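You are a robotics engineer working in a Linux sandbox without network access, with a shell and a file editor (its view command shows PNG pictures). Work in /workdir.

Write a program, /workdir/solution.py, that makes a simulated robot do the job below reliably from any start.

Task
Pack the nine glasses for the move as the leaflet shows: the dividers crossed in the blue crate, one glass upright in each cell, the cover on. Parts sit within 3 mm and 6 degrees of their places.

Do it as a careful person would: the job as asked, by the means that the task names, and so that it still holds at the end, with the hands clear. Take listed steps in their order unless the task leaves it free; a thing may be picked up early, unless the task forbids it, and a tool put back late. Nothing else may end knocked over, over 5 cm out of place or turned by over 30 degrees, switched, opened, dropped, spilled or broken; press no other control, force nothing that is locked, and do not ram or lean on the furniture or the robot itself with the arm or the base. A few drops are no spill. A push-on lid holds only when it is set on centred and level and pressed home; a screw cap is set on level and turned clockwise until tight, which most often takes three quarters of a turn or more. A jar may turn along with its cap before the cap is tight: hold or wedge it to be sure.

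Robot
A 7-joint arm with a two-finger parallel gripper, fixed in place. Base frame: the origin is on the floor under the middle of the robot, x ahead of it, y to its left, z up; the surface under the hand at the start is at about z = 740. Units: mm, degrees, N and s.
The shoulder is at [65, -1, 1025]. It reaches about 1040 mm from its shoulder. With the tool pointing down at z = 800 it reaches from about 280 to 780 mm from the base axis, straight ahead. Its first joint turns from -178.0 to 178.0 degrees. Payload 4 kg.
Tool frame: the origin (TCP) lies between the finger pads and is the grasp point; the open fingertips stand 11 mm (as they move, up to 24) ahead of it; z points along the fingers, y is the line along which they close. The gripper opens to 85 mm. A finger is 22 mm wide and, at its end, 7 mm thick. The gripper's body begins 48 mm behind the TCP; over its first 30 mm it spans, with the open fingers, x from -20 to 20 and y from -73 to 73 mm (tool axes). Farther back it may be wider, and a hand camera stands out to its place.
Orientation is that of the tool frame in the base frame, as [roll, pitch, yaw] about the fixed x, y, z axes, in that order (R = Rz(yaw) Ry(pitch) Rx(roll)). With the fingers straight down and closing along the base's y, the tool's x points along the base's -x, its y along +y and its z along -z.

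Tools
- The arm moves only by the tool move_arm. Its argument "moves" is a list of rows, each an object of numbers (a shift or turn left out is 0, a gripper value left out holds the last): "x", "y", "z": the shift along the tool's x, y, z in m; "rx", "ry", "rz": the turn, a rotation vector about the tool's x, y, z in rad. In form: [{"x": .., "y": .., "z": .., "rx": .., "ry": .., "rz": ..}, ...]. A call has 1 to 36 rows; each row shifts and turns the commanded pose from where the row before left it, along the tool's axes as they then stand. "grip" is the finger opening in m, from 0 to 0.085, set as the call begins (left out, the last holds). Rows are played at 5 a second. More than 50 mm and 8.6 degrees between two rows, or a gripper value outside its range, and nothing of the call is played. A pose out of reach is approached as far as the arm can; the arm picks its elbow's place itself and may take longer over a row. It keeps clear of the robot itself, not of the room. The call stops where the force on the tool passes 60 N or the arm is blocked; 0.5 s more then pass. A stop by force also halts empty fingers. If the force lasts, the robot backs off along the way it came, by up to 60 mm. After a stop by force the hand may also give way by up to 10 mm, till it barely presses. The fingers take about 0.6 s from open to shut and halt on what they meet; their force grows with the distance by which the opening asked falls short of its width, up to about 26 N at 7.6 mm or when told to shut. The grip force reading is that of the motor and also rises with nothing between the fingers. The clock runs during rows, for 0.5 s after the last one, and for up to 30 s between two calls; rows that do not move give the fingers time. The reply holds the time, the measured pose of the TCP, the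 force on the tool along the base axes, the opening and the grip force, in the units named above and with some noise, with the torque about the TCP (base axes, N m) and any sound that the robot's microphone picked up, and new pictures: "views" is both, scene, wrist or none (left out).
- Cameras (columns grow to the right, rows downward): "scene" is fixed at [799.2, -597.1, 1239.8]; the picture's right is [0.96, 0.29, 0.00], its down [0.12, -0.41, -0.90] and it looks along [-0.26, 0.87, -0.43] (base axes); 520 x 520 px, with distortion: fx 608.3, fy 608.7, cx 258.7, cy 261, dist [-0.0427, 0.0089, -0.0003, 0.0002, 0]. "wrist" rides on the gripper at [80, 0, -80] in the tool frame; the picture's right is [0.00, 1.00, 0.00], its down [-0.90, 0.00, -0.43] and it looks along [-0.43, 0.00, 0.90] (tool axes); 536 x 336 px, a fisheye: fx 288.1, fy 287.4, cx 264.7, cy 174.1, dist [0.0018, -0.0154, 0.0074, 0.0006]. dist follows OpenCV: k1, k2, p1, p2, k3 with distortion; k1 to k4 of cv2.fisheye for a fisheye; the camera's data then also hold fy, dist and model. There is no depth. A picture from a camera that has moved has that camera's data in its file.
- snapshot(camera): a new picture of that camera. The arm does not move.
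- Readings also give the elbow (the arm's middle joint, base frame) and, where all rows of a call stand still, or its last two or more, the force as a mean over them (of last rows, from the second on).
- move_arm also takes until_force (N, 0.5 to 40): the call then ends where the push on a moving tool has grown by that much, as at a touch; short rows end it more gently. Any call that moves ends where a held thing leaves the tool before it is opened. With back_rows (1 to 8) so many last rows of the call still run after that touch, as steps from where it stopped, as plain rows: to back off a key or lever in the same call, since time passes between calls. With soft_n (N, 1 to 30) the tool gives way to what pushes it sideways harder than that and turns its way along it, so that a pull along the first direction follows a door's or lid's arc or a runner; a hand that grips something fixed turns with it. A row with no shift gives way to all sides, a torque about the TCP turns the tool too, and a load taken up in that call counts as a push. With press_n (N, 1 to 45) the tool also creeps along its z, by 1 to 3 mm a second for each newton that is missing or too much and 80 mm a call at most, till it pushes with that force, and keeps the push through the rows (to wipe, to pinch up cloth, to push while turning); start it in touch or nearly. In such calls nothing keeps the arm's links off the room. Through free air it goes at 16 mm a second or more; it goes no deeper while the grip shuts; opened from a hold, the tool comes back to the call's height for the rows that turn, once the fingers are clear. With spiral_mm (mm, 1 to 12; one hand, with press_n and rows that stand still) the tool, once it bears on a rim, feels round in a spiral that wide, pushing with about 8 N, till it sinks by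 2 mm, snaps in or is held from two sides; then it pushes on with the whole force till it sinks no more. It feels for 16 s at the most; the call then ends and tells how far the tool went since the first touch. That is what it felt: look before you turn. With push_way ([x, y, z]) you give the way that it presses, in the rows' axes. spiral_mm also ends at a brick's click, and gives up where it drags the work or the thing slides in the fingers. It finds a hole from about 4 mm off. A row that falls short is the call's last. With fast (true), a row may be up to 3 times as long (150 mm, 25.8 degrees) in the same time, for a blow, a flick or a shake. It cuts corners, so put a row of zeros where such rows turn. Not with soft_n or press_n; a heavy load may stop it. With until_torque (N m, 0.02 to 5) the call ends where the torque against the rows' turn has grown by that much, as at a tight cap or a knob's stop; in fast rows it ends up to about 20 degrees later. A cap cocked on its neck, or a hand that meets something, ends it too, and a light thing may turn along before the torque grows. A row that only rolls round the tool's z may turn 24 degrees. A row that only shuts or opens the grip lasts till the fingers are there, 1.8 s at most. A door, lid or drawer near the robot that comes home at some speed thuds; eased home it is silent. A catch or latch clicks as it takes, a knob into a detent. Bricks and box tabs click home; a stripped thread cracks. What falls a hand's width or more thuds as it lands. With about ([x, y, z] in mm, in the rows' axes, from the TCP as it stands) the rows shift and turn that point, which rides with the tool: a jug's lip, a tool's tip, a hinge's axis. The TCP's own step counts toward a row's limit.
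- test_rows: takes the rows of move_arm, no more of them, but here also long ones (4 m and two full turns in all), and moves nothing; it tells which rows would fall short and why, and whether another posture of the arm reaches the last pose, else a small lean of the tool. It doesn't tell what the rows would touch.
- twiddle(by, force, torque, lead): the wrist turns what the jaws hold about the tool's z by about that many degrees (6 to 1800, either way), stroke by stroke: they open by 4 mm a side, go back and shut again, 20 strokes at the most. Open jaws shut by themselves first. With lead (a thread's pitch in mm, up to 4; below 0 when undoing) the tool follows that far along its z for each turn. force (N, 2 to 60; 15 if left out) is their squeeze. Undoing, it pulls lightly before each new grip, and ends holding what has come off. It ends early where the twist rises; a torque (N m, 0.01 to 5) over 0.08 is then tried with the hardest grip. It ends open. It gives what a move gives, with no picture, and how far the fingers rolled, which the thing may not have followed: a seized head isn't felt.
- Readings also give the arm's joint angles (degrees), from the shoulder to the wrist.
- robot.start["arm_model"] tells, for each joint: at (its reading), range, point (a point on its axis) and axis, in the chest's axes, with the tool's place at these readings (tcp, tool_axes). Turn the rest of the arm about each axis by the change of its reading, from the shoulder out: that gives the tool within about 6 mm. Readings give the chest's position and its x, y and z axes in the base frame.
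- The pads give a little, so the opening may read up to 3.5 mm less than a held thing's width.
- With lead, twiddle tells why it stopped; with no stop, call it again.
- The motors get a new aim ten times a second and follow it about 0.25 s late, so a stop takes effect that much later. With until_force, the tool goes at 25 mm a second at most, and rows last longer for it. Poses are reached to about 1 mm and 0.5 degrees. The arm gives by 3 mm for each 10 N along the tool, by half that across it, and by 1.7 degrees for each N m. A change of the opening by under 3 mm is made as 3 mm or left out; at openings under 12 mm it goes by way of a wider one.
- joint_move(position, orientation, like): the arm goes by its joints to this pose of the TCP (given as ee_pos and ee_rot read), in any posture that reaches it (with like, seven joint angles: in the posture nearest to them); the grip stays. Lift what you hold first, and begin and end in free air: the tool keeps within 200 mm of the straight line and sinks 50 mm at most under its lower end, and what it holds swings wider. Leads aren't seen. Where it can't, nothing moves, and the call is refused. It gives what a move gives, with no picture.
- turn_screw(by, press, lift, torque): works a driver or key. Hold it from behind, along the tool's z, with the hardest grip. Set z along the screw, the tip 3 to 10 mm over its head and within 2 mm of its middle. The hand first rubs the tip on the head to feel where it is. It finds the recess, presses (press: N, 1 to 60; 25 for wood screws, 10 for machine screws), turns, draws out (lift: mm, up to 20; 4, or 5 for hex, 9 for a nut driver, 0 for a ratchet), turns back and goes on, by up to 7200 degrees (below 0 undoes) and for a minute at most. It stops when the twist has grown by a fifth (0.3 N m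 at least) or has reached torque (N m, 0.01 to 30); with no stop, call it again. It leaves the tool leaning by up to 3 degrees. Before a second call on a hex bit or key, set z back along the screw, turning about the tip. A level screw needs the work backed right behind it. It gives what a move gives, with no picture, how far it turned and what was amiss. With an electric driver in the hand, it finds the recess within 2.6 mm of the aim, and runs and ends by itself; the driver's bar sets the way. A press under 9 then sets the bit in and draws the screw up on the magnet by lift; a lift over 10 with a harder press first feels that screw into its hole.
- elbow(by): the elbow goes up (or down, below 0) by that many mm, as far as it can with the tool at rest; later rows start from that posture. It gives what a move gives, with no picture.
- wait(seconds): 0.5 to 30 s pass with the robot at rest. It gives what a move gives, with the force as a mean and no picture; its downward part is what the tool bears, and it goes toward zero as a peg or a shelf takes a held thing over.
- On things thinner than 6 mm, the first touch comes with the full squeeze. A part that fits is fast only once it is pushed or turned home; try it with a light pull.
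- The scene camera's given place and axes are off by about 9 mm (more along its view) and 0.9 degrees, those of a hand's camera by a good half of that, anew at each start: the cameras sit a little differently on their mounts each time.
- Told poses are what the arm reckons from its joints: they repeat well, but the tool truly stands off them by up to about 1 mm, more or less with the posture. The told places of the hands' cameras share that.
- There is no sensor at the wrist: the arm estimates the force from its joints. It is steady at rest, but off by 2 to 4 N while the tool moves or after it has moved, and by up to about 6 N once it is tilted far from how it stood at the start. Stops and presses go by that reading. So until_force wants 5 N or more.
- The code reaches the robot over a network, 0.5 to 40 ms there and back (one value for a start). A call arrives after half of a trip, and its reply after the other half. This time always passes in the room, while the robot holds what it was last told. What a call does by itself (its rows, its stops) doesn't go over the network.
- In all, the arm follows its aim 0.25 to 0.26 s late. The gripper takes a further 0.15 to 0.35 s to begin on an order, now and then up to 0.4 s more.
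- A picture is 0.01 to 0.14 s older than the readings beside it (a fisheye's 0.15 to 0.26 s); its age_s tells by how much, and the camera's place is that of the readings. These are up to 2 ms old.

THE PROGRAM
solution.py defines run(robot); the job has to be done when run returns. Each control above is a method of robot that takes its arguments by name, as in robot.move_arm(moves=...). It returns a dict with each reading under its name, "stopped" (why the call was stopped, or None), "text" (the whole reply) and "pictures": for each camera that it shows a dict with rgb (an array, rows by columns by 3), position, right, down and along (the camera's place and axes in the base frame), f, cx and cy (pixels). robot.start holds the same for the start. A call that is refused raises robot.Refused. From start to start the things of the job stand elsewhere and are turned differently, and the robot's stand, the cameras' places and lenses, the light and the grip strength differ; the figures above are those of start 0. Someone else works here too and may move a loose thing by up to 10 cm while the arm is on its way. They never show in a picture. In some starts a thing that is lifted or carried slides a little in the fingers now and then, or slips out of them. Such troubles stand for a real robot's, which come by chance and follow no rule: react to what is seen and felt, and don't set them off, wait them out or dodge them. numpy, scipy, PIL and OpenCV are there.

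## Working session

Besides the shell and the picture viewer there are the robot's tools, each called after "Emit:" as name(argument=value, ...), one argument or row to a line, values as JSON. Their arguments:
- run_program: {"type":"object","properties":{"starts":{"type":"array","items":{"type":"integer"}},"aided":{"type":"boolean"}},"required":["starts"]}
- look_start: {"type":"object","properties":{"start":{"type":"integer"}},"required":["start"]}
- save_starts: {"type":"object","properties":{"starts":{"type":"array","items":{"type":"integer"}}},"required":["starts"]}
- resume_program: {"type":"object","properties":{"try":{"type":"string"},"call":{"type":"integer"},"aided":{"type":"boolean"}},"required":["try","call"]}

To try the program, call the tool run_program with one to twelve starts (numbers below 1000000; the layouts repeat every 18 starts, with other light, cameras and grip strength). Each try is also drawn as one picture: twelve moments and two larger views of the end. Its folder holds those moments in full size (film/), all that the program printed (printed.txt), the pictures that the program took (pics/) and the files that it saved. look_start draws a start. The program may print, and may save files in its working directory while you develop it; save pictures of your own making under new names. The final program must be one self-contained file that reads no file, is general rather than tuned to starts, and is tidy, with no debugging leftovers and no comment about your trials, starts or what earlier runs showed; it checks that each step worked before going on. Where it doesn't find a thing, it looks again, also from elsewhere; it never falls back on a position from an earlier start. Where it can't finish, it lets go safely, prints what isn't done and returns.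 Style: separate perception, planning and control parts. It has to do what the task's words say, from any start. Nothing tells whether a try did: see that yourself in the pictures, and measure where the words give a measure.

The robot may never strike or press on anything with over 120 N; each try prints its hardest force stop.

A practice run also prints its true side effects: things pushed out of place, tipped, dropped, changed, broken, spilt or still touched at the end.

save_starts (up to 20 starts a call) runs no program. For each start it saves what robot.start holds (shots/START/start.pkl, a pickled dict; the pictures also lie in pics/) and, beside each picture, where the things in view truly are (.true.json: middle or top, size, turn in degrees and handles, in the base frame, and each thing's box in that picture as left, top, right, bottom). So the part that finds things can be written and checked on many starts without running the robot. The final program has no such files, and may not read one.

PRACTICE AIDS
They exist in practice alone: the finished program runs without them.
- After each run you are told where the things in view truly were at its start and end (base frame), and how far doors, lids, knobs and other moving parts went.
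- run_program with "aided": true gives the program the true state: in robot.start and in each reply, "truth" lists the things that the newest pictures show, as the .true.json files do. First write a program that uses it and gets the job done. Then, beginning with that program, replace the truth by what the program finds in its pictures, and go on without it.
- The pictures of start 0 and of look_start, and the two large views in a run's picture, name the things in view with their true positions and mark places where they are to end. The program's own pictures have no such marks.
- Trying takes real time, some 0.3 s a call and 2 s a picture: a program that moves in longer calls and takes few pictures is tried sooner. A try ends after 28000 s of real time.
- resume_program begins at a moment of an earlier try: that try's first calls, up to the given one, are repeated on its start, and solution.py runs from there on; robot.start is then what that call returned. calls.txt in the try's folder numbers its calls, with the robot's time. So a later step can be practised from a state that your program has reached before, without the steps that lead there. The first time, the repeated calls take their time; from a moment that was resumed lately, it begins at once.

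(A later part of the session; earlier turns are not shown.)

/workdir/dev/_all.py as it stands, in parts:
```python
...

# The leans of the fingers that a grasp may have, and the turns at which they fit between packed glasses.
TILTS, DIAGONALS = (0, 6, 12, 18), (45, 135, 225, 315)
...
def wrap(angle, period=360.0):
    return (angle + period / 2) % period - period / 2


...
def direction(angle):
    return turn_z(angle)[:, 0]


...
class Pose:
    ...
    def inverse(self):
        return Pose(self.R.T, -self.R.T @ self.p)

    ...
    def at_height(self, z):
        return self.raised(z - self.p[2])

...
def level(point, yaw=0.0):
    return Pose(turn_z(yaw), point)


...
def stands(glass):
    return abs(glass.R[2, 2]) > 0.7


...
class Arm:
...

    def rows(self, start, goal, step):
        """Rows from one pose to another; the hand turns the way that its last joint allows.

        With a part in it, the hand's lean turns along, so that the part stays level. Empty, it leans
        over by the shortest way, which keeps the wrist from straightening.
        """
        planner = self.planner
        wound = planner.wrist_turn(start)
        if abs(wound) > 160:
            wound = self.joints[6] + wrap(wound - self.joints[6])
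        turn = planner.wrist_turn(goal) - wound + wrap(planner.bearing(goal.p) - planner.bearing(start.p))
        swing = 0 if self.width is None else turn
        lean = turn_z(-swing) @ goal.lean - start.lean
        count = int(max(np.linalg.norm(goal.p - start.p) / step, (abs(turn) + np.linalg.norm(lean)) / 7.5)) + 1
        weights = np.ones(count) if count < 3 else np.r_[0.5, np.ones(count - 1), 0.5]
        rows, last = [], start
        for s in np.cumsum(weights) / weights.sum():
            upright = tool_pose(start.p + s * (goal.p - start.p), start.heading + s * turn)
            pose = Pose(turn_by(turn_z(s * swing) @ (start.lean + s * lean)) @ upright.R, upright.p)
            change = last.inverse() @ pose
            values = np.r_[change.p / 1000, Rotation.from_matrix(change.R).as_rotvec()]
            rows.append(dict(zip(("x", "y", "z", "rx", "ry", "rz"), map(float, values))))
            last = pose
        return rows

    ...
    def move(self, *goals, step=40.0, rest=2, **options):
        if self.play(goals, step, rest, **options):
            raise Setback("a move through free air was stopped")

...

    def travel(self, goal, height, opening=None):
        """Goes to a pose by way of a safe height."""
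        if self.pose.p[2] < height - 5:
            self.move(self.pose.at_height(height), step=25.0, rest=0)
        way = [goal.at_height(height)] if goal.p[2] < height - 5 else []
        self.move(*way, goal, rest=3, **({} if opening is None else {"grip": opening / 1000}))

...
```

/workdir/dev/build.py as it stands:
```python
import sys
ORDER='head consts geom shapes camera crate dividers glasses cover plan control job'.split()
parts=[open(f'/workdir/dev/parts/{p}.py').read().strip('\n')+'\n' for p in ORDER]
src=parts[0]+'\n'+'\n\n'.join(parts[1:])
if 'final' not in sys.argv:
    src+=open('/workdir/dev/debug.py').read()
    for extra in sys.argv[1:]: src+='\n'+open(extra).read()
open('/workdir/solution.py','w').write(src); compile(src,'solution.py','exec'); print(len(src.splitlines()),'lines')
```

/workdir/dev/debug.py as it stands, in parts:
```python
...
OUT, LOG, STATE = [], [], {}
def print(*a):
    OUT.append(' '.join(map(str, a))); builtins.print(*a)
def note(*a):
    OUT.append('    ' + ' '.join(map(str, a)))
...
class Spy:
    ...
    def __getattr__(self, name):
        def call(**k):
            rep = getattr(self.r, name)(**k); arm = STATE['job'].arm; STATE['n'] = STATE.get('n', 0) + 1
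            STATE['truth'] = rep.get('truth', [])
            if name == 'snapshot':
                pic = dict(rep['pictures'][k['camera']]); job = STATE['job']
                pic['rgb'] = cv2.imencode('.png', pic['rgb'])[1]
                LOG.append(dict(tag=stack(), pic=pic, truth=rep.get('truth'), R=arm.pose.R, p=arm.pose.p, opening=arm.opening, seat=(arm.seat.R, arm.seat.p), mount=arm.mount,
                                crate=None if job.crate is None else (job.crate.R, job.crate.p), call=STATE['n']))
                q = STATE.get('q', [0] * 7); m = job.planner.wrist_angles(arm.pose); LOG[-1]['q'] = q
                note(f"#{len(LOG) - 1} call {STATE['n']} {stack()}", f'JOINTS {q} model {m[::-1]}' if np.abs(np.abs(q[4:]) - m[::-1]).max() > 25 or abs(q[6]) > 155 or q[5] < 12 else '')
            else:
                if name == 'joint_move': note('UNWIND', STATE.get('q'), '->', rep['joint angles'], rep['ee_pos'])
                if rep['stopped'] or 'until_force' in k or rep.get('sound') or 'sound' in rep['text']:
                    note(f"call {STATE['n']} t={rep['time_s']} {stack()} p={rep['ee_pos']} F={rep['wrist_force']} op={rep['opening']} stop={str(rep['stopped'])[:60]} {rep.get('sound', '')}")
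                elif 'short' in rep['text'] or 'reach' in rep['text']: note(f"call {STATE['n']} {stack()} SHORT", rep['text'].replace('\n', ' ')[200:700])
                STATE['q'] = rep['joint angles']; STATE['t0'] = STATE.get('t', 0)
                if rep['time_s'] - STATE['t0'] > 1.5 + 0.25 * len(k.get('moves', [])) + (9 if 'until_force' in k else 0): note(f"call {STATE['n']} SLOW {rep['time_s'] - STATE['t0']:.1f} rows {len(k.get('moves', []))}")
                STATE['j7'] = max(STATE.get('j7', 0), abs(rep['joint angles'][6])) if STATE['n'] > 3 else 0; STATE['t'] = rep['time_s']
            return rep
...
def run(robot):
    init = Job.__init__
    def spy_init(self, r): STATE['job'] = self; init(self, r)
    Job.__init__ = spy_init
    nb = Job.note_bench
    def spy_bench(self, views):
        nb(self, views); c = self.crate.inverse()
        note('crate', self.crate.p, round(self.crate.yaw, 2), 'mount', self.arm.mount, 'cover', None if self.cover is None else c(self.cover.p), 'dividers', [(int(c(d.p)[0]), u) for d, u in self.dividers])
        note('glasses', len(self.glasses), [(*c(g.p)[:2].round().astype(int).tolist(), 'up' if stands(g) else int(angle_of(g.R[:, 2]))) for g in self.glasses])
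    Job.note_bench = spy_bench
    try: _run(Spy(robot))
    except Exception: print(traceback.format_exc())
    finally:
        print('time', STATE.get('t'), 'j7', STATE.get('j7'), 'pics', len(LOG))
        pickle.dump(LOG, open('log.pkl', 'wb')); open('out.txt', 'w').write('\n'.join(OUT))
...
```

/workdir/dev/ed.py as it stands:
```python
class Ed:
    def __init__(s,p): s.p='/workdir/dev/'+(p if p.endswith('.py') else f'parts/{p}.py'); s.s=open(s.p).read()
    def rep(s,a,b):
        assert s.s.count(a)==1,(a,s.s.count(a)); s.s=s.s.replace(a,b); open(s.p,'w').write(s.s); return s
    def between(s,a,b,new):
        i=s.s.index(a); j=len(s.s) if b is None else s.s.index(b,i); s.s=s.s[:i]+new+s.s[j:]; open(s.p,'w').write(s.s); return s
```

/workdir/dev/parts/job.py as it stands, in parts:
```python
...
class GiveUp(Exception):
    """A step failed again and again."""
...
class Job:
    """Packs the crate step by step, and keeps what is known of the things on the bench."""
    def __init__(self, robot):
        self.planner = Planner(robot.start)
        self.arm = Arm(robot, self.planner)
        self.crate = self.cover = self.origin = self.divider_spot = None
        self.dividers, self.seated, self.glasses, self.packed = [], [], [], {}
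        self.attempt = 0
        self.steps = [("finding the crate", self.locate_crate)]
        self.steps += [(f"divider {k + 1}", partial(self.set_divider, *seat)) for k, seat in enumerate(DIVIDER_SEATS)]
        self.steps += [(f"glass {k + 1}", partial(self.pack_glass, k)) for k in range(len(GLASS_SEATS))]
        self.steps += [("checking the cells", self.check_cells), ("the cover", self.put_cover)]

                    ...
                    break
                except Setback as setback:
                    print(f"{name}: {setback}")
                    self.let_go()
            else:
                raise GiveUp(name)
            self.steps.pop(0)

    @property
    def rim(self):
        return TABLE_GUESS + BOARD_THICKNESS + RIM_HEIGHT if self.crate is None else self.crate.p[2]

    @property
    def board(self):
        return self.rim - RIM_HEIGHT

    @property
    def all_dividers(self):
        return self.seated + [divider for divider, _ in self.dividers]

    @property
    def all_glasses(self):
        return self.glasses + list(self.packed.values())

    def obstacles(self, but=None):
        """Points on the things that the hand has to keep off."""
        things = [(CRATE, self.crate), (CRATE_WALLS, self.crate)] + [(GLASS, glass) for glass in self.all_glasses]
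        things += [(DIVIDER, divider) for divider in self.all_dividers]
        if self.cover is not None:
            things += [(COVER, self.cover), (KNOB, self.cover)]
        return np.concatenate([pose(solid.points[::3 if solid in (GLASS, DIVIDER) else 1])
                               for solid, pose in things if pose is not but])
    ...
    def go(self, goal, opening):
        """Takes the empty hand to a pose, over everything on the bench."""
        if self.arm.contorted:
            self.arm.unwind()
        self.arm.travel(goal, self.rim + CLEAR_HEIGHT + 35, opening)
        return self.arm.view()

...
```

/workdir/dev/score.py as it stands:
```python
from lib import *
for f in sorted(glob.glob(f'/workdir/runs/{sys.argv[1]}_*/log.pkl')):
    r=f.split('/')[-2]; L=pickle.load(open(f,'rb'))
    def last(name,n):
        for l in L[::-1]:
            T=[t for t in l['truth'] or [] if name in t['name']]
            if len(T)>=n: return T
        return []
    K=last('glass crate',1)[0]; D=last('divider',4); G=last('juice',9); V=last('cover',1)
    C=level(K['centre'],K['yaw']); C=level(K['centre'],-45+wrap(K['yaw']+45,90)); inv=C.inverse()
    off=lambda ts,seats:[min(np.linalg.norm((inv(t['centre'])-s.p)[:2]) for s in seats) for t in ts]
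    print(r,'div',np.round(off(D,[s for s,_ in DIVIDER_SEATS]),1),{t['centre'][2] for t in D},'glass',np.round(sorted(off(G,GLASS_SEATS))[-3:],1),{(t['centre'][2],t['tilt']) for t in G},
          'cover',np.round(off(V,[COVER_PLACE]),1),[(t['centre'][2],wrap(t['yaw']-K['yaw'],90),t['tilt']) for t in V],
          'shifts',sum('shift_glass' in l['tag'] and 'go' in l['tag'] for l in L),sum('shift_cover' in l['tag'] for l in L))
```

```bash
cd /workdir/dev; python - <<'E'
from ed import Ed
c=Ed('control')
c.between('    @property\n    def contorted','    def rows(','''    @property
    def contorted(self):
        """Whether the shoulder has swung far round, the elbow far down or the wrist has flipped over."""
        swing = wrap(self.joints[0] - self.planner.bearing(self.pose.p))
        return abs(swing) > 90 or abs(self.joints[2]) > 100 or self.joints[5] < 12

    def unwind(self, height):
        """Takes the empty hand up to a height, and the arm into its plain posture: elbow up, wrist untwisted."""
        self.rise(height)
        bearing = self.planner.bearing(self.pose.p)
        home = level(self.planner.shoulder + 400 * direction(bearing)).at_height(height)
        with suppress(self.robot.Refused):
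            self.note(self.robot.joint_move(position=home.p.tolist(), orientation=[180.0, 0.0, bearing],
                                            like=[bearing, *PLAIN_POSTURE]))

''')
c.rep('''    def travel(self, goal, height, opening=None):
        """Goes to a pose by way of a safe height."""
        if self.pose.p[2] < height - 5:
            self.move(self.pose.at_height(height), step=25.0, rest=0)
''','''    def rise(self, height):
        if self.pose.p[2] < height - 5:
            self.move(self.pose.at_height(height), step=25.0, rest=0)

    def travel(self, goal, height, opening=None):
        """Goes to a pose by way of a safe height."""
        self.rise(height)
''')
j=Ed('job')
j.rep('''            self.arm.unwind()
''','''            self.arm.unwind(self.rim + HOME_HEIGHT)
''')
j.rep('''        self.steps = [("finding the crate", self.locate_crate)]
''','''        self.steps = [("readying the arm", partial(self.arm.unwind, self.rim + HOME_HEIGHT)),
                      ("finding the crate", self.locate_crate)]
''')
Ed('consts').rep('''# The leans of''','''# The arm's plain posture (its joints from the second on), and how far over the crate's rim the hand then stands.
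PLAIN_POSTURE, HOME_HEIGHT = (15.0, 0.0, 95.0, 0.0, 70.0, 0.0), 200.0

# The leans of''')
d=Ed('debug.py')
d.rep("STATE['q'] = rep['joint angles'];","STATE['q'] = rep['joint angles']; STATE.setdefault('elbows', []).append(rep['elbow']);")
d.rep("print('time', STATE.get('t'),","E = STATE['job'].crate.inverse()(STATE['elbows']); print('elbow', E.min(0).round(), 'time', STATE.get('t'),")
E
cat > inj7.py <<'E'
def stop(self, *a): raise GiveUp()
Job.set_divider = stop
E
python build.py inj7.py; cd /workdir/dev; python score.py 022
```

```text
1692 lines
022_start54 div [1.1 0.2 1.4 1.4] {782.0} glass [0.9 1.  1.1] {(796.0, 0)} cover [1.] [(828.0, 0.0, 0)] shifts 1 0
022_start55 div [1.1 1.1 0.2 0.9] {782.0} glass [1.  1.1 2.3] {(796.0, 0)} cover [1.4] [(828.0, 0.0, 0)] shifts 2 0
022_start56 div [1.1 0.2 0.2 0.9] {782.0} glass [  1.4   1.4 416.8] {(796.0, 0), (764.0, 89)} cover [383.9] [(794.0, -12.0, 0)] shifts 0 0
022_start57 div [0.2 1.1 1.1 0.9] {782.0} glass [1.5 2.  2. ] {(796.0, 0)} cover [1.] [(828.0, 0.0, 0)] shifts 0 0
022_start58 div [1.1 0.2 0.2 0.9] {782.0} glass [1.1 1.3 1.3] {(796.0, 0)} cover [1.] [(828.0, 0.0, 0)] shifts 1 0
022_start59 div [0.2 0.2 0.9 0.2] {782.0} glass [1.3 1.3 1.4] {(796.0, 0)} cover [1.4] [(828.0, 0.0, 0)] shifts 1 0
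022_start60 div [1.4 1.1 0.2 1.1] {782.0} glass [1.1 1.3 2. ] {(796.0, 0)} cover [1.4] [(828.0, 0.0, 0)] shifts 2 0
022_start61 div [0.2 0.2 1.1 0.2] {782.0} glass [1.1 1.5 1.5] {(796.0, 0)} cover [1.] [(828.0, 0.0, 0)] shifts 3 0
022_start62 div [0.2 1.1 1.6 0.9] {782.0} glass [1.5 1.5 2.8] {(796.0, 0)} cover [0.] [(828.0, 0.0, 0)] shifts 5 0
022_start63 div [0.2 1.6 1.4 1.1] {782.0} glass [1.3 1.3 2.1] {(796.0, 0)} cover [1.4] [(828.0, 0.0, 0)] shifts 0 0
```

Emit:
run_program(
  starts=[77,84,85,98,65],
  aided=true,
)

```text
start 77: the program ran to its end; ended at 61 s after 34 calls; force stops 0; side effects: none; picture: runs/025_start77/film.png
truly, at the start (base frame, mm): card divider middle [504.0, 210.0, 777.0], turned 45.0 degrees; card divider middle [526.0, 188.0, 777.0], turned 45.0 degrees; card divider middle [548.0, 166.0, 777.0], turned 45.0 degrees; card divider middle [570.0, 144.0, 777.0], turned 45.0 degrees; juice glass middle [62.0, 464.0, 791.0], turned 146.0 degrees; juice glass middle [122.0, 548.0, 791.0], turned -128.0 degrees; juice glass middle [204.0, 586.0, 791.0], turned -45.0 degrees; juice glass middle [134.0, 382.0, 791.0], turned -55.0 degrees; juice glass middle [195.0, 448.0, 791.0], turned -81.0 degrees; juice glass middle [263.0, 526.0, 791.0], turned -45.0 degrees; juice glass middle [215.0, 262.0, 791.0], turned 92.0 degrees; juice glass middle [281.0, 199.0, 791.0], turned -134.0 degrees; juice glass middle [322.0, 467.0, 791.0], turned -45.0 degrees; crate cover middle [684.0, 36.0, 794.0], turned 73.0 degrees
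truly, at the end (base frame, mm): card divider middle [504.0, 210.0, 777.0], turned 45.0 degrees; card divider middle [526.0, 188.0, 777.0], turned 45.0 degrees; card divider middle [548.0, 166.0, 777.0], turned 45.0 degrees; card divider middle [570.0, 144.0, 777.0], turned 45.0 degrees; juice glass middle [62.0, 464.0, 791.0], turned 146.0 degrees; juice glass middle [122.0, 548.0, 791.0], turned -128.0 degrees; juice glass middle [204.0, 586.0, 791.0], turned -45.0 degrees; juice glass middle [134.0, 382.0, 791.0], turned -55.0 degrees; juice glass middle [195.0, 448.0, 791.0], turned -81.0 degrees; juice glass middle [263.0, 526.0, 791.0], turned -45.0 degrees; juice glass middle [215.0, 262.0, 791.0], turned 92.0 degrees; juice glass middle [281.0, 199.0, 791.0], turned -134.0 degrees; juice glass middle [322.0, 467.0, 791.0], turned -45.0 degrees; crate cover middle [684.0, 36.0, 794.0], turned 73.0 degrees
Not done: divider 1, divider 2, divider 3, divider 4, glass 1, glass 2, glass 3, glass 4, glass 5, glass 6, glass 7, glass 8, glass 9, checking the cells, the cover
elbow [-170. -541.  493.] time 61.4 j7 130.1 pics 17

start 84: the program ran to its end; ended at 63 s after 34 calls; force stops 0; side effects: none; picture: runs/025_start84/film.png
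truly, at the start (base frame, mm): card divider middle [646.0, 69.0, 777.0], turned 45.0 degrees; card divider middle [667.0, 47.0, 777.0], turned 45.0 degrees; card divider middle [689.0, 25.0, 777.0], turned 45.0 degrees; card divider middle [711.0, 3.0, 777.0], turned 45.0 degrees; juice glass middle [226.0, 325.0, 791.0], turned -45.0 degrees; juice glass middle [298.0, 357.0, 791.0], turned 134.0 degrees; juice glass middle [345.0, 444.0, 791.0], turned -45.0 degrees; juice glass middle [286.0, 266.0, 791.0], turned -45.0 degrees; juice glass middle [366.0, 311.0, 791.0], turned 91.0 degrees; juice glass middle [404.0, 385.0, 791.0], turned -45.0 degrees; juice glass middle [496.0, 15.0, 791.0], turned -140.0 degrees; juice glass middle [352.0, 161.0, 791.0], turned -137.0 degrees; juice glass middle [157.0, 462.0, 764.0], turned -168.0 degrees; crate cover middle [873.0, -108.0, 794.0], turned 48.0 degrees; glass crate middle [544.0, 170.0, 779.0], turned -45.0 degrees; black work board middle [569.0, 145.0, 754.0], turned -45.0 degrees
truly, at the end (base frame, mm): card divider middle [646.0, 69.0, 777.0], turned 45.0 degrees; card divider middle [667.0, 47.0, 777.0], turned 45.0 degrees; card divider middle [689.0, 25.0, 777.0], turned 45.0 degrees; card divider middle [711.0, 3.0, 777.0], turned 45.0 degrees; juice glass middle [226.0, 325.0, 791.0], turned -45.0 degrees; juice glass middle [298.0, 357.0, 791.0], turned 134.0 degrees; juice glass middle [345.0, 444.0, 791.0], turned -45.0 degrees; juice glass middle [286.0, 266.0, 791.0], turned -45.0 degrees; juice glass middle [366.0, 311.0, 791.0], turned 91.0 degrees; juice glass middle [404.0, 385.0, 791.0], turned -45.0 degrees; juice glass middle [496.0, 15.0, 791.0], turned -140.0 degrees; juice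 glass middle [352.0, 161.0, 791.0], turned -137.0 degrees; juice glass middle [157.0, 462.0, 764.0], turned -168.0 degrees; crate cover middle [873.0, -108.0, 794.0], turned 48.0 degrees
Not done: divider 1, divider 2, divider 3, divider 4, glass 1, glass 2, glass 3, glass 4, glass 5, glass 6, glass 7, glass 8, glass 9, checking the cells, the cover
elbow [-248. -547.  456.] time 63.2 j7 120.9 pics 17

start 85: the program ran to its end; ended at 63 s after 34 calls; force stops 0; side effects: none; picture: runs/025_start85/film.png
truly, at the start (base frame, mm): card divider middle [610.0, 245.0, 777.0], turned 45.0 degrees; card divider middle [632.0, 224.0, 777.0], turned 45.0 degrees; card divider middle [654.0, 202.0, 777.0], turned 45.0 degrees; card divider middle [676.0, 180.0, 777.0], turned 45.0 degrees; juice glass middle [155.0, 546.0, 791.0], turned -89.0 degrees; juice glass middle [251.0, 390.0, 791.0], turned -118.0 degrees; juice glass middle [290.0, 674.0, 791.0], turned -50.0 degrees; juice glass middle [216.0, 474.0, 791.0], turned -116.0 degrees; juice glass middle [310.0, 502.0, 791.0], turned -45.0 degrees; juice glass middle [369.0, 562.0, 791.0], turned -45.0 degrees; juice glass middle [431.0, 216.0, 791.0], turned -101.0 degrees; juice glass middle [369.0, 443.0, 791.0], turned -45.0 degrees; juice glass middle [428.0, 502.0, 791.0], turned -45.0 degrees; crate cover middle [778.0, 31.0, 794.0], turned -62.0 degrees
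truly, at the end (base frame, mm): card divider middle [610.0, 245.0, 777.0], turned 45.0 degrees; card divider middle [632.0, 224.0, 777.0], turned 45.0 degrees; card divider middle [654.0, 202.0, 777.0], turned 45.0 degrees; card divider middle [676.0, 180.0, 777.0], turned 45.0 degrees; juice glass middle [155.0, 546.0, 791.0], turned -89.0 degrees; juice glass middle [251.0, 390.0, 791.0], turned -118.0 degrees; juice glass middle [290.0, 674.0, 791.0], turned -50.0 degrees; juice glass middle [216.0, 474.0, 791.0], turned -116.0 degrees; juice glass middle [310.0, 502.0, 791.0], turned -45.0 degrees; juice glass middle [369.0, 562.0, 791.0], turned -45.0 degrees; juice glass middle [431.0, 216.0, 791.0], turned -101.0 degrees; juice glass middle [369.0, 443.0, 791.0], turned -45.0 degrees; juice glass middle [428.0, 502.0, 791.0], turned -45.0 degrees; crate cover middle [778.0, 31.0, 794.0], turned -62.0 degrees
Not done: divider 1, divider 2, divider 3, divider 4, glass 1, glass 2, glass 3, glass 4, glass 5, glass 6, glass 7, glass 8, glass 9, checking the cells, the cover
elbow [-215. -538.  417.] time 62.5 j7 123.6 pics 17

start 98: the program ran to its end; ended at 62 s after 34 calls; force stops 0; side effects: none; picture: runs/025_start98/film.png
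truly, at the start (base frame, mm): card divider middle [610.0, 104.0, 777.0], turned 45.0 degrees; card divider middle [632.0, 82.0, 777.0], turned 45.0 degrees; card divider middle [654.0, 60.0, 777.0], turned 45.0 degrees; card divider middle [676.0, 38.0, 777.0], turned 45.0 degrees; juice glass middle [127.0, 371.0, 791.0], turned 126.0 degrees; juice glass middle [250.0, 420.0, 791.0], turned -45.0 degrees; juice glass middle [315.0, 563.0, 791.0], turned 35.0 degrees; juice glass middle [239.0, 283.0, 791.0], turned -117.0 degrees; juice glass middle [317.0, 372.0, 791.0], turned 56.0 degrees; juice glass middle [369.0, 420.0, 791.0], turned -45.0 degrees; juice glass middle [192.0, 564.0, 764.0], turned 45.0 degrees; juice glass middle [391.0, 301.0, 791.0], turned 43.0 degrees; juice glass middle [436.0, 42.0, 791.0], turned 3.0 degrees; crate cover middle [762.0, -145.0, 794.0], turned -9.0 degrees; glass crate middle [509.0, 205.0, 779.0], turned -45.0 degrees; black work board middle [534.0, 180.0, 754.0], turned -45.0 degrees
truly, at the end (base frame, mm): card divider middle [610.0, 104.0, 777.0], turned 45.0 degrees; card divider middle [632.0, 82.0, 777.0], turned 45.0 degrees; card divider middle [654.0, 60.0, 777.0], turned 45.0 degrees; card divider middle [676.0, 38.0, 777.0], turned 45.0 degrees; juice glass middle [127.0, 371.0, 791.0], turned 126.0 degrees; juice glass middle [250.0, 420.0, 791.0], turned -45.0 degrees; juice glass middle [315.0, 563.0, 791.0], turned 35.0 degrees; juice glass middle [239.0, 283.0, 791.0], turned -117.0 degrees; juice glass middle [317.0, 372.0, 791.0], turned 56.0 degrees; juice glass middle [369.0, 420.0, 791.0], turned -45.0 degrees; juice glass middle [192.0, 564.0, 764.0], turned 45.0 degrees; juice glass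 middle [391.0, 301.0, 791.0], turned 43.0 degrees; juice glass middle [436.0, 42.0, 791.0], turned 3.0 degrees; crate cover middle [762.0, -145.0, 794.0], turned -9.0 degrees
Not done: divider 1, divider 2, divider 3, divider 4, glass 1, glass 2, glass 3, glass 4, glass 5, glass 6, glass 7, glass 8, glass 9, checking the cells, the cover
elbow [-226. -530.  478.] time 62.0 j7 120.5 pics 17

start 65: the program ran to its end; ended at 62 s after 34 calls; force stops 0; side effects: none; picture: runs/025_start65/film.png
truly, at the start (base frame, mm): card divider middle [681.0, 175.0, 777.0], turned 45.0 degrees; card divider middle [703.0, 153.0, 777.0], turned 45.0 degrees; card divider middle [725.0, 131.0, 777.0], turned 45.0 degrees; card divider middle [747.0, 109.0, 777.0], turned 45.0 degrees; juice glass middle [250.0, 409.0, 791.0], turned 51.0 degrees; juice glass middle [326.0, 508.0, 791.0], turned 122.0 degrees; juice glass middle [380.0, 550.0, 791.0], turned -45.0 degrees; juice glass middle [321.0, 372.0, 791.0], turned -45.0 degrees; juice glass middle [380.0, 431.0, 791.0], turned -45.0 degrees; juice glass middle [440.0, 491.0, 791.0], turned -45.0 degrees; juice glass middle [164.0, 528.0, 764.0], turned -128.0 degrees; juice glass middle [516.0, 105.0, 791.0], turned 116.0 degrees; juice glass middle [295.0, 586.0, 779.0], turned 145.0 degrees; crate cover middle [837.0, -42.0, 794.0], turned -144.0 degrees
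truly, at the end (base frame, mm): card divider middle [681.0, 175.0, 777.0], turned 45.0 degrees; card divider middle [703.0, 153.0, 777.0], turned 45.0 degrees; card divider middle [725.0, 131.0, 777.0], turned 45.0 degrees; card divider middle [747.0, 109.0, 777.0], turned 45.0 degrees; juice glass middle [250.0, 409.0, 791.0], turned 51.0 degrees; juice glass middle [326.0, 508.0, 791.0], turned 122.0 degrees; juice glass middle [380.0, 550.0, 791.0], turned -45.0 degrees; juice glass middle [321.0, 372.0, 791.0], turned -45.0 degrees; juice glass middle [380.0, 431.0, 791.0], turned -45.0 degrees; juice glass middle [440.0, 491.0, 791.0], turned -45.0 degrees; juice glass middle [164.0, 528.0, 764.0], turned -128.0 degrees; juice glass middle [516.0, 105.0, 791.0], turned 116.0 degrees; juice glass middle [295.0, 586.0, 779.0], turned 145.0 degrees; crate cover middle [837.0, -42.0, 794.0], turned -144.0 degrees
Not done: divider 1, divider 2, divider 3, divider 4, glass 1, glass 2, glass 3, glass 4, glass 5, glass 6, glass 7, glass 8, glass 9, checking the cells, the cover
elbow [-308. -531.  403.] time 61.6 j7 128.8 pics 17
```

```bash
cd /workdir/runs; grep -H -E "UNWIND|JOINTS|SHORT" 023_*/out.txt | cut -c1-200
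```

```text
grep: 023_*/out.txt: No such file or directory
```

```bash
cd /workdir/runs; grep -H -E "UNWIND|JOINTS|SHORT" 025_*/out.txt | grep -v "#0 " | cut -c1-200; for s in 62 55; do echo $s; grep -E "CELL|shift_glass/lower|insert_glass/lower" 022_start$s/out.txt | cut -c1-150; done
```

```text
025_start65/out.txt:    UNWIND None -> [84.3, 15.0, -0.9, 97.0, 0.2, 68.1, 0.1] [93.4, 398.7, 1004.2]
025_start65/out.txt:    #6 call 14 locate_crate/look/go JOINTS [43.2, 47.9, 36.1, 64.8, -27.0, 74.7, -42.1] model [ 0.  70.8 59.1]
025_start77/out.txt:    UNWIND None -> [1.4, 14.8, 0.0, 97.3, 0.0, 67.7, 0.4] [459.7, 10.7, 1004.0]
025_start84/out.txt:    UNWIND None -> [-1.5, 14.9, 2.8, 97.1, -0.9, 68.1, 1.3] [459.5, -24.1, 1004.5]
025_start85/out.txt:    UNWIND None -> [-2.2, 15.1, 0.5, 96.8, -0.3, 68.4, 0.3] [459.5, -16.5, 1004.1]
025_start98/out.txt:    UNWIND None -> [-0.7, 14.7, 1.1, 97.3, -0.2, 67.7, 0.4] [459.8, -10.1, 1004.1]
62
    call 163 t=296.9 pack_glass/fill_cell/advance_glass/insert_glass/lower p=[509.5, 289.4, 833.2] F=[0.1, 0.1, 3.6] op=49.1 stop=stopped in row 21: t
      CELL 0 views 1 seen [0.  0.1] 0.1 true [-0.8  0.1] 0.9
    call 182 t=323.4 pack_glass/fill_cell/advance_glass/insert_glass/lower p=[552.9, 247.0, 832.6] F=[0.0, -2.4, 1.5] op=49.1 stop=stopped in row 21: 
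      CELL 1 views 1 seen [ 0.5 -0.7] 0.8 true [ 0.1 -1. ] 1.0
    call 202 t=351.7 pack_glass/fill_cell/advance_glass/insert_glass/lower p=[592.6, 205.8, 833.2] F=[0.1, 0.6, 2.5] op=49.1 stop=stopped in row 21: t
      CELL 2 views 1 seen [-0.5 -1.2] 1.3 true [-0.9 -1.1] 1.4
    call 223 t=381.1 pack_glass/fill_cell/advance_glass/insert_glass/lower p=[467.1, 247.4, 834.3] F=[-1.0, 0.1, 0.5] op=48.9 stop=stopped in row 21: 
      CELL 3 views 1 seen [-0.3  0.9] 0.9 true [-0.9  0.3] 0.9
    call 246 t=413.0 pack_glass/fill_cell/advance_glass/insert_glass/lower p=[507.4, 204.9, 832.9] F=[0.3, -0.9, 1.7] op=49.1 stop=stopped in row 21: 
      CELL 4 views 1 seen [-1.4 -0.4] 1.4 true [-2. -1.] 2.2
    call 267 t=443.3 pack_glass/fill_cell/advance_glass/insert_glass/lower p=[551.0, 163.6, 832.9] F=[1.2, 0.3, 0.9] op=49.1 stop=stopped in row 21: t
      CELL 5 views 1 seen [-0.8  0.1] 0.8 true [-1.  -0.2] 1.0
    call 288 t=473.7 pack_glass/fill_cell/advance_glass/insert_glass/lower p=[425.7, 204.6, 834.3] F=[0.2, -0.3, 1.4] op=49.7 stop=stopped in row 21: 
      CELL 6 views 1 seen [-0.7 -0.4] 0.8 true [-1.1 -0.8] 1.4
    call 308 t=503.5 pack_glass/fill_cell/advance_glass/insert_glass/lower p=[467.2, 163.4, 833.6] F=[0.4, 0.5, 0.6] op=48.1 stop=stopped in row 21: t
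      CELL 7 views 1 seen [-0.2 -0.5] 0.5 true [-1.2 -0.9] 1.5
    call 367 t=594.0 pack_glass/fill_cell/advance_glass/insert_glass/lower p=[509.9, 122.1, 832.7] F=[-0.5, -1.7, 1.6] op=48.9 stop=stopped in row 21:
      CELL 8 views 1 seen [-0.4  1.2] 1.2 true [-1.2  0.9] 1.5
      CELL 0 views 2 seen [-0.6 -0.3] 0.7 true [0.2 0.1] 0.3
      CELL 1 views 2 seen [-0.5 -0.8] 1.0 true [ 0.2 -1.1] 1.1
      CELL 2 views 2 seen [-1.8 -0.9] 2.0 true [-0.9 -1.2] 1.5
      CELL 3 views 2 seen [-0.8  0.7] 1.1 true [-0.9  0.2] 1.0
      CELL 4 views 2 seen [-2.5 -0.1] 2.5 true [-2. -1.] 2.2
      CELL 5 views 2 seen [-2.1  0.5] 2.1 true [-1.1 -0.2] 1.1
      CELL 6 views 2 seen [-0.8 -0.2] 0.9 true [-1.1 -0.8] 1.4
      CELL 7 views 2 seen [-1.   0.2] 1.0 true [-1.2 -0.9] 1.5
      CELL 8 views 2 seen [-1.5  2. ] 2.5 true [-1.2  0.9] 1.5
    call 387 t=626.4 check_cells/shift_glass/lower p=[510.8, 205.0, 833.3] F=[-1.4, -0.7, 1.2] op=49.7 stop=stopped in row 4: the force on the tool ch
      CELL 4 views 1 seen [2.  0.9] 2.2 true [ 2. -1.] 2.2
    call 400 t=642.6 check_cells/centre_glass/shift_glass/lower p=[510.3, 204.7, 832.8] F=[-0.6, -0.3, 0.4] op=49.1 stop=stopped in row 4: the force o
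      CELL 4 views 1 seen [ 1.4 -0. ] 1.4 true [ 2. -2.] 2.8
    call 416 t=664.3 check_cells/shift_glass/lower p=[509.8, 121.5, 833.5] F=[-2.2, -0.7, 1.6] op=48.9 stop=stopped in row 4: the force on the tool ch
      CELL 8 views 1 seen [ 2.  -0.5] 2.1 true [ 1.8 -1.1] 2.2
    call 432 t=686.5 check_cells/centre_glass/shift_glass/lower p=[510.5, 121.2, 832.5] F=[-1.1, 1.1, 1.7] op=48.3 stop=stopped in row 4: the force on
      CELL 8 views 1 seen [0.8 1.5] 1.7 true [ 0.8 -0.1] 0.8
    call 448 t=706.0 check_cells/centre_glass/shift_glass/lower p=[510.5, 121.3, 832.2] F=[0.1, -1.1, 1.2] op=48.1 stop=stopped in row 4: the force on
      CELL 8 views 1 seen [0.2 0.2] 0.3 true [ 0.8 -1.1] 1.4
55
    call 143 t=222.4 pack_glass/fill_cell/advance_glass/insert_glass/lower p=[616.4, 324.9, 832.2] F=[-1.2, -1.9, 0.7] op=49.0 stop=stopped in row 21:
      CELL 0 views 1 seen [0.7 0.1] 0.7 true [0.1 1.1] 1.1
    call 163 t=251.5 pack_glass/fill_cell/advance_glass/insert_glass/lower p=[656.6, 282.7, 832.4] F=[-1.1, 0.9, 0.7] op=47.9 stop=stopped in row 21: 
      CELL 1 views 1 seen [ 0.1 -0.2] 0.2 true [0.1 0.1] 0.1
    call 184 t=280.6 pack_glass/fill_cell/advance_glass/insert_glass/lower p=[697.8, 241.0, 833.3] F=[0.2, -0.3, -0.2] op=49.3 stop=stopped in row 21:
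      CELL 2 views 1 seen [-1.2  0.1] 1.2 true [-0.9  0.9] 1.2
    call 208 t=313.6 pack_glass/fill_cell/advance_glass/insert_glass/lower p=[572.1, 282.6, 832.0] F=[0.8, 0.3, 1.0] op=49.3 stop=stopped in row 21: t
      CELL 3 views 1 seen [ 0.4 -0.4] 0.5 true [0.1 0.2] 0.2
    call 232 t=346.3 pack_glass/fill_cell/advance_glass/insert_glass/lower p=[615.4, 241.7, 833.7] F=[-0.5, 0.7, -0.5] op=49.7 stop=stopped in row 21:
      CELL 4 views 1 seen [0.6 1.6] 1.7 true [0. 2.] 2.0
    call 248 t=366.1 pack_glass/fill_cell/advance_glass/insert_glass/centre_glass/shift_glass/lower p=[615.6, 240.5, 833.0] F=[-1.9, 0.3, 0.7] op=49.7
      CELL 4 views 1 seen [ 0.2 -0.2] 0.3 true [0. 0.] 0.0
    call 272 t=399.7 pack_glass/fill_cell/advance_glass/insert_glass/lower p=[654.7, 197.7, 833.6] F=[1.3, -0.8, 1.4] op=49.7 stop=stopped in row 21: 
      CELL 5 views 1 seen [-0.3 -0.9] 1.0 true [-1.  -2.1] 2.4
    call 293 t=430.6 pack_glass/fill_cell/advance_glass/insert_glass/lower p=[530.7, 240.2, 832.9] F=[-1.0, -1.9, 0.4] op=49.0 stop=stopped in row 21:
      CELL 6 views 1 seen [ 0.5 -0.4] 0.6 true [-0.1 -0.7] 0.7
    call 314 t=460.6 pack_glass/fill_cell/advance_glass/insert_glass/lower p=[572.5, 199.7, 832.6] F=[-0.7, 1.3, 3.2] op=49.3 stop=stopped in row 21: 
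      CELL 7 views 1 seen [0.5 0.7] 0.9 true [-0.2  1. ] 1.0
    call 373 t=550.6 pack_glass/fill_cell/advance_glass/insert_glass/lower p=[614.3, 157.0, 833.2] F=[-2.3, -0.2, 0.9] op=49.0 stop=stopped in row 21:
      CELL 8 views 1 seen [-0.5  2. ] 2.1 true [-1.1  0.9] 1.4
    call 389 t=570.4 pack_glass/fill_cell/advance_glass/insert_glass/centre_glass/shift_glass/lower p=[615.5, 155.9, 832.5] F=[-0.6, 0.9, 0.6] op=49.0
      CELL 8 views 1 seen [ 0.5 -0.6] 0.8 true [-0.1 -1.1] 1.1
      CELL 0 views 2 seen [ 0.3 -0.7] 0.7 true [1.1 0.1] 1.1
      CELL 1 views 2 seen [-0.9 -0.5] 1.0 true [ 0.1 -1. ] 1.0
      CELL 2 views 2 seen [-2.   0.3] 2.1 true [-0.9 -0.1] 0.9
      CELL 3 views 2 seen [ 0.1 -0.8] 0.8 true [-0.  -0.9] 0.9
      CELL 4 views 2 seen [-0.5 -0.2] 0.5 true [ 0. -1.] 1.0
      CELL 5 views 2 seen [-1.2 -0.6] 1.3 true [-1.  -2.1] 2.3
      CELL 6 views 2 seen [ 0.3 -0.7] 0.8 true [-0.1 -0.9] 0.9
      CELL 7 views 2 seen [0.3 1.5] 1.5 true [-0.1  1. ] 1.0
      CELL 8 views 2 seen [-0.3  0.1] 0.3 true [-0.1 -1.1] 1.1
```

```bash
cd /workdir; wc -l dev/parts/*; ls runs | tail -20
```

```text
  191 dev/parts/camera.py
   43 dev/parts/consts.py
  126 dev/parts/control.py
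   32 dev/parts/cover.py
   62 dev/parts/crate.py
   78 dev/parts/dividers.py
   90 dev/parts/geom.py
   94 dev/parts/glasses.py
   11 dev/parts/head.py
  544 dev/parts/job.py
  233 dev/parts/plan.py
   86 dev/parts/shapes.py
 1590 total
021_start41
021_start42
021_start43
021_start45
021_start47
022_start54
022_start55
022_start56
022_start57
022_start58
022_start59
022_start60
022_start61
022_start62
022_start63
025_start65
025_start77
025_start84
025_start85
025_start98
```

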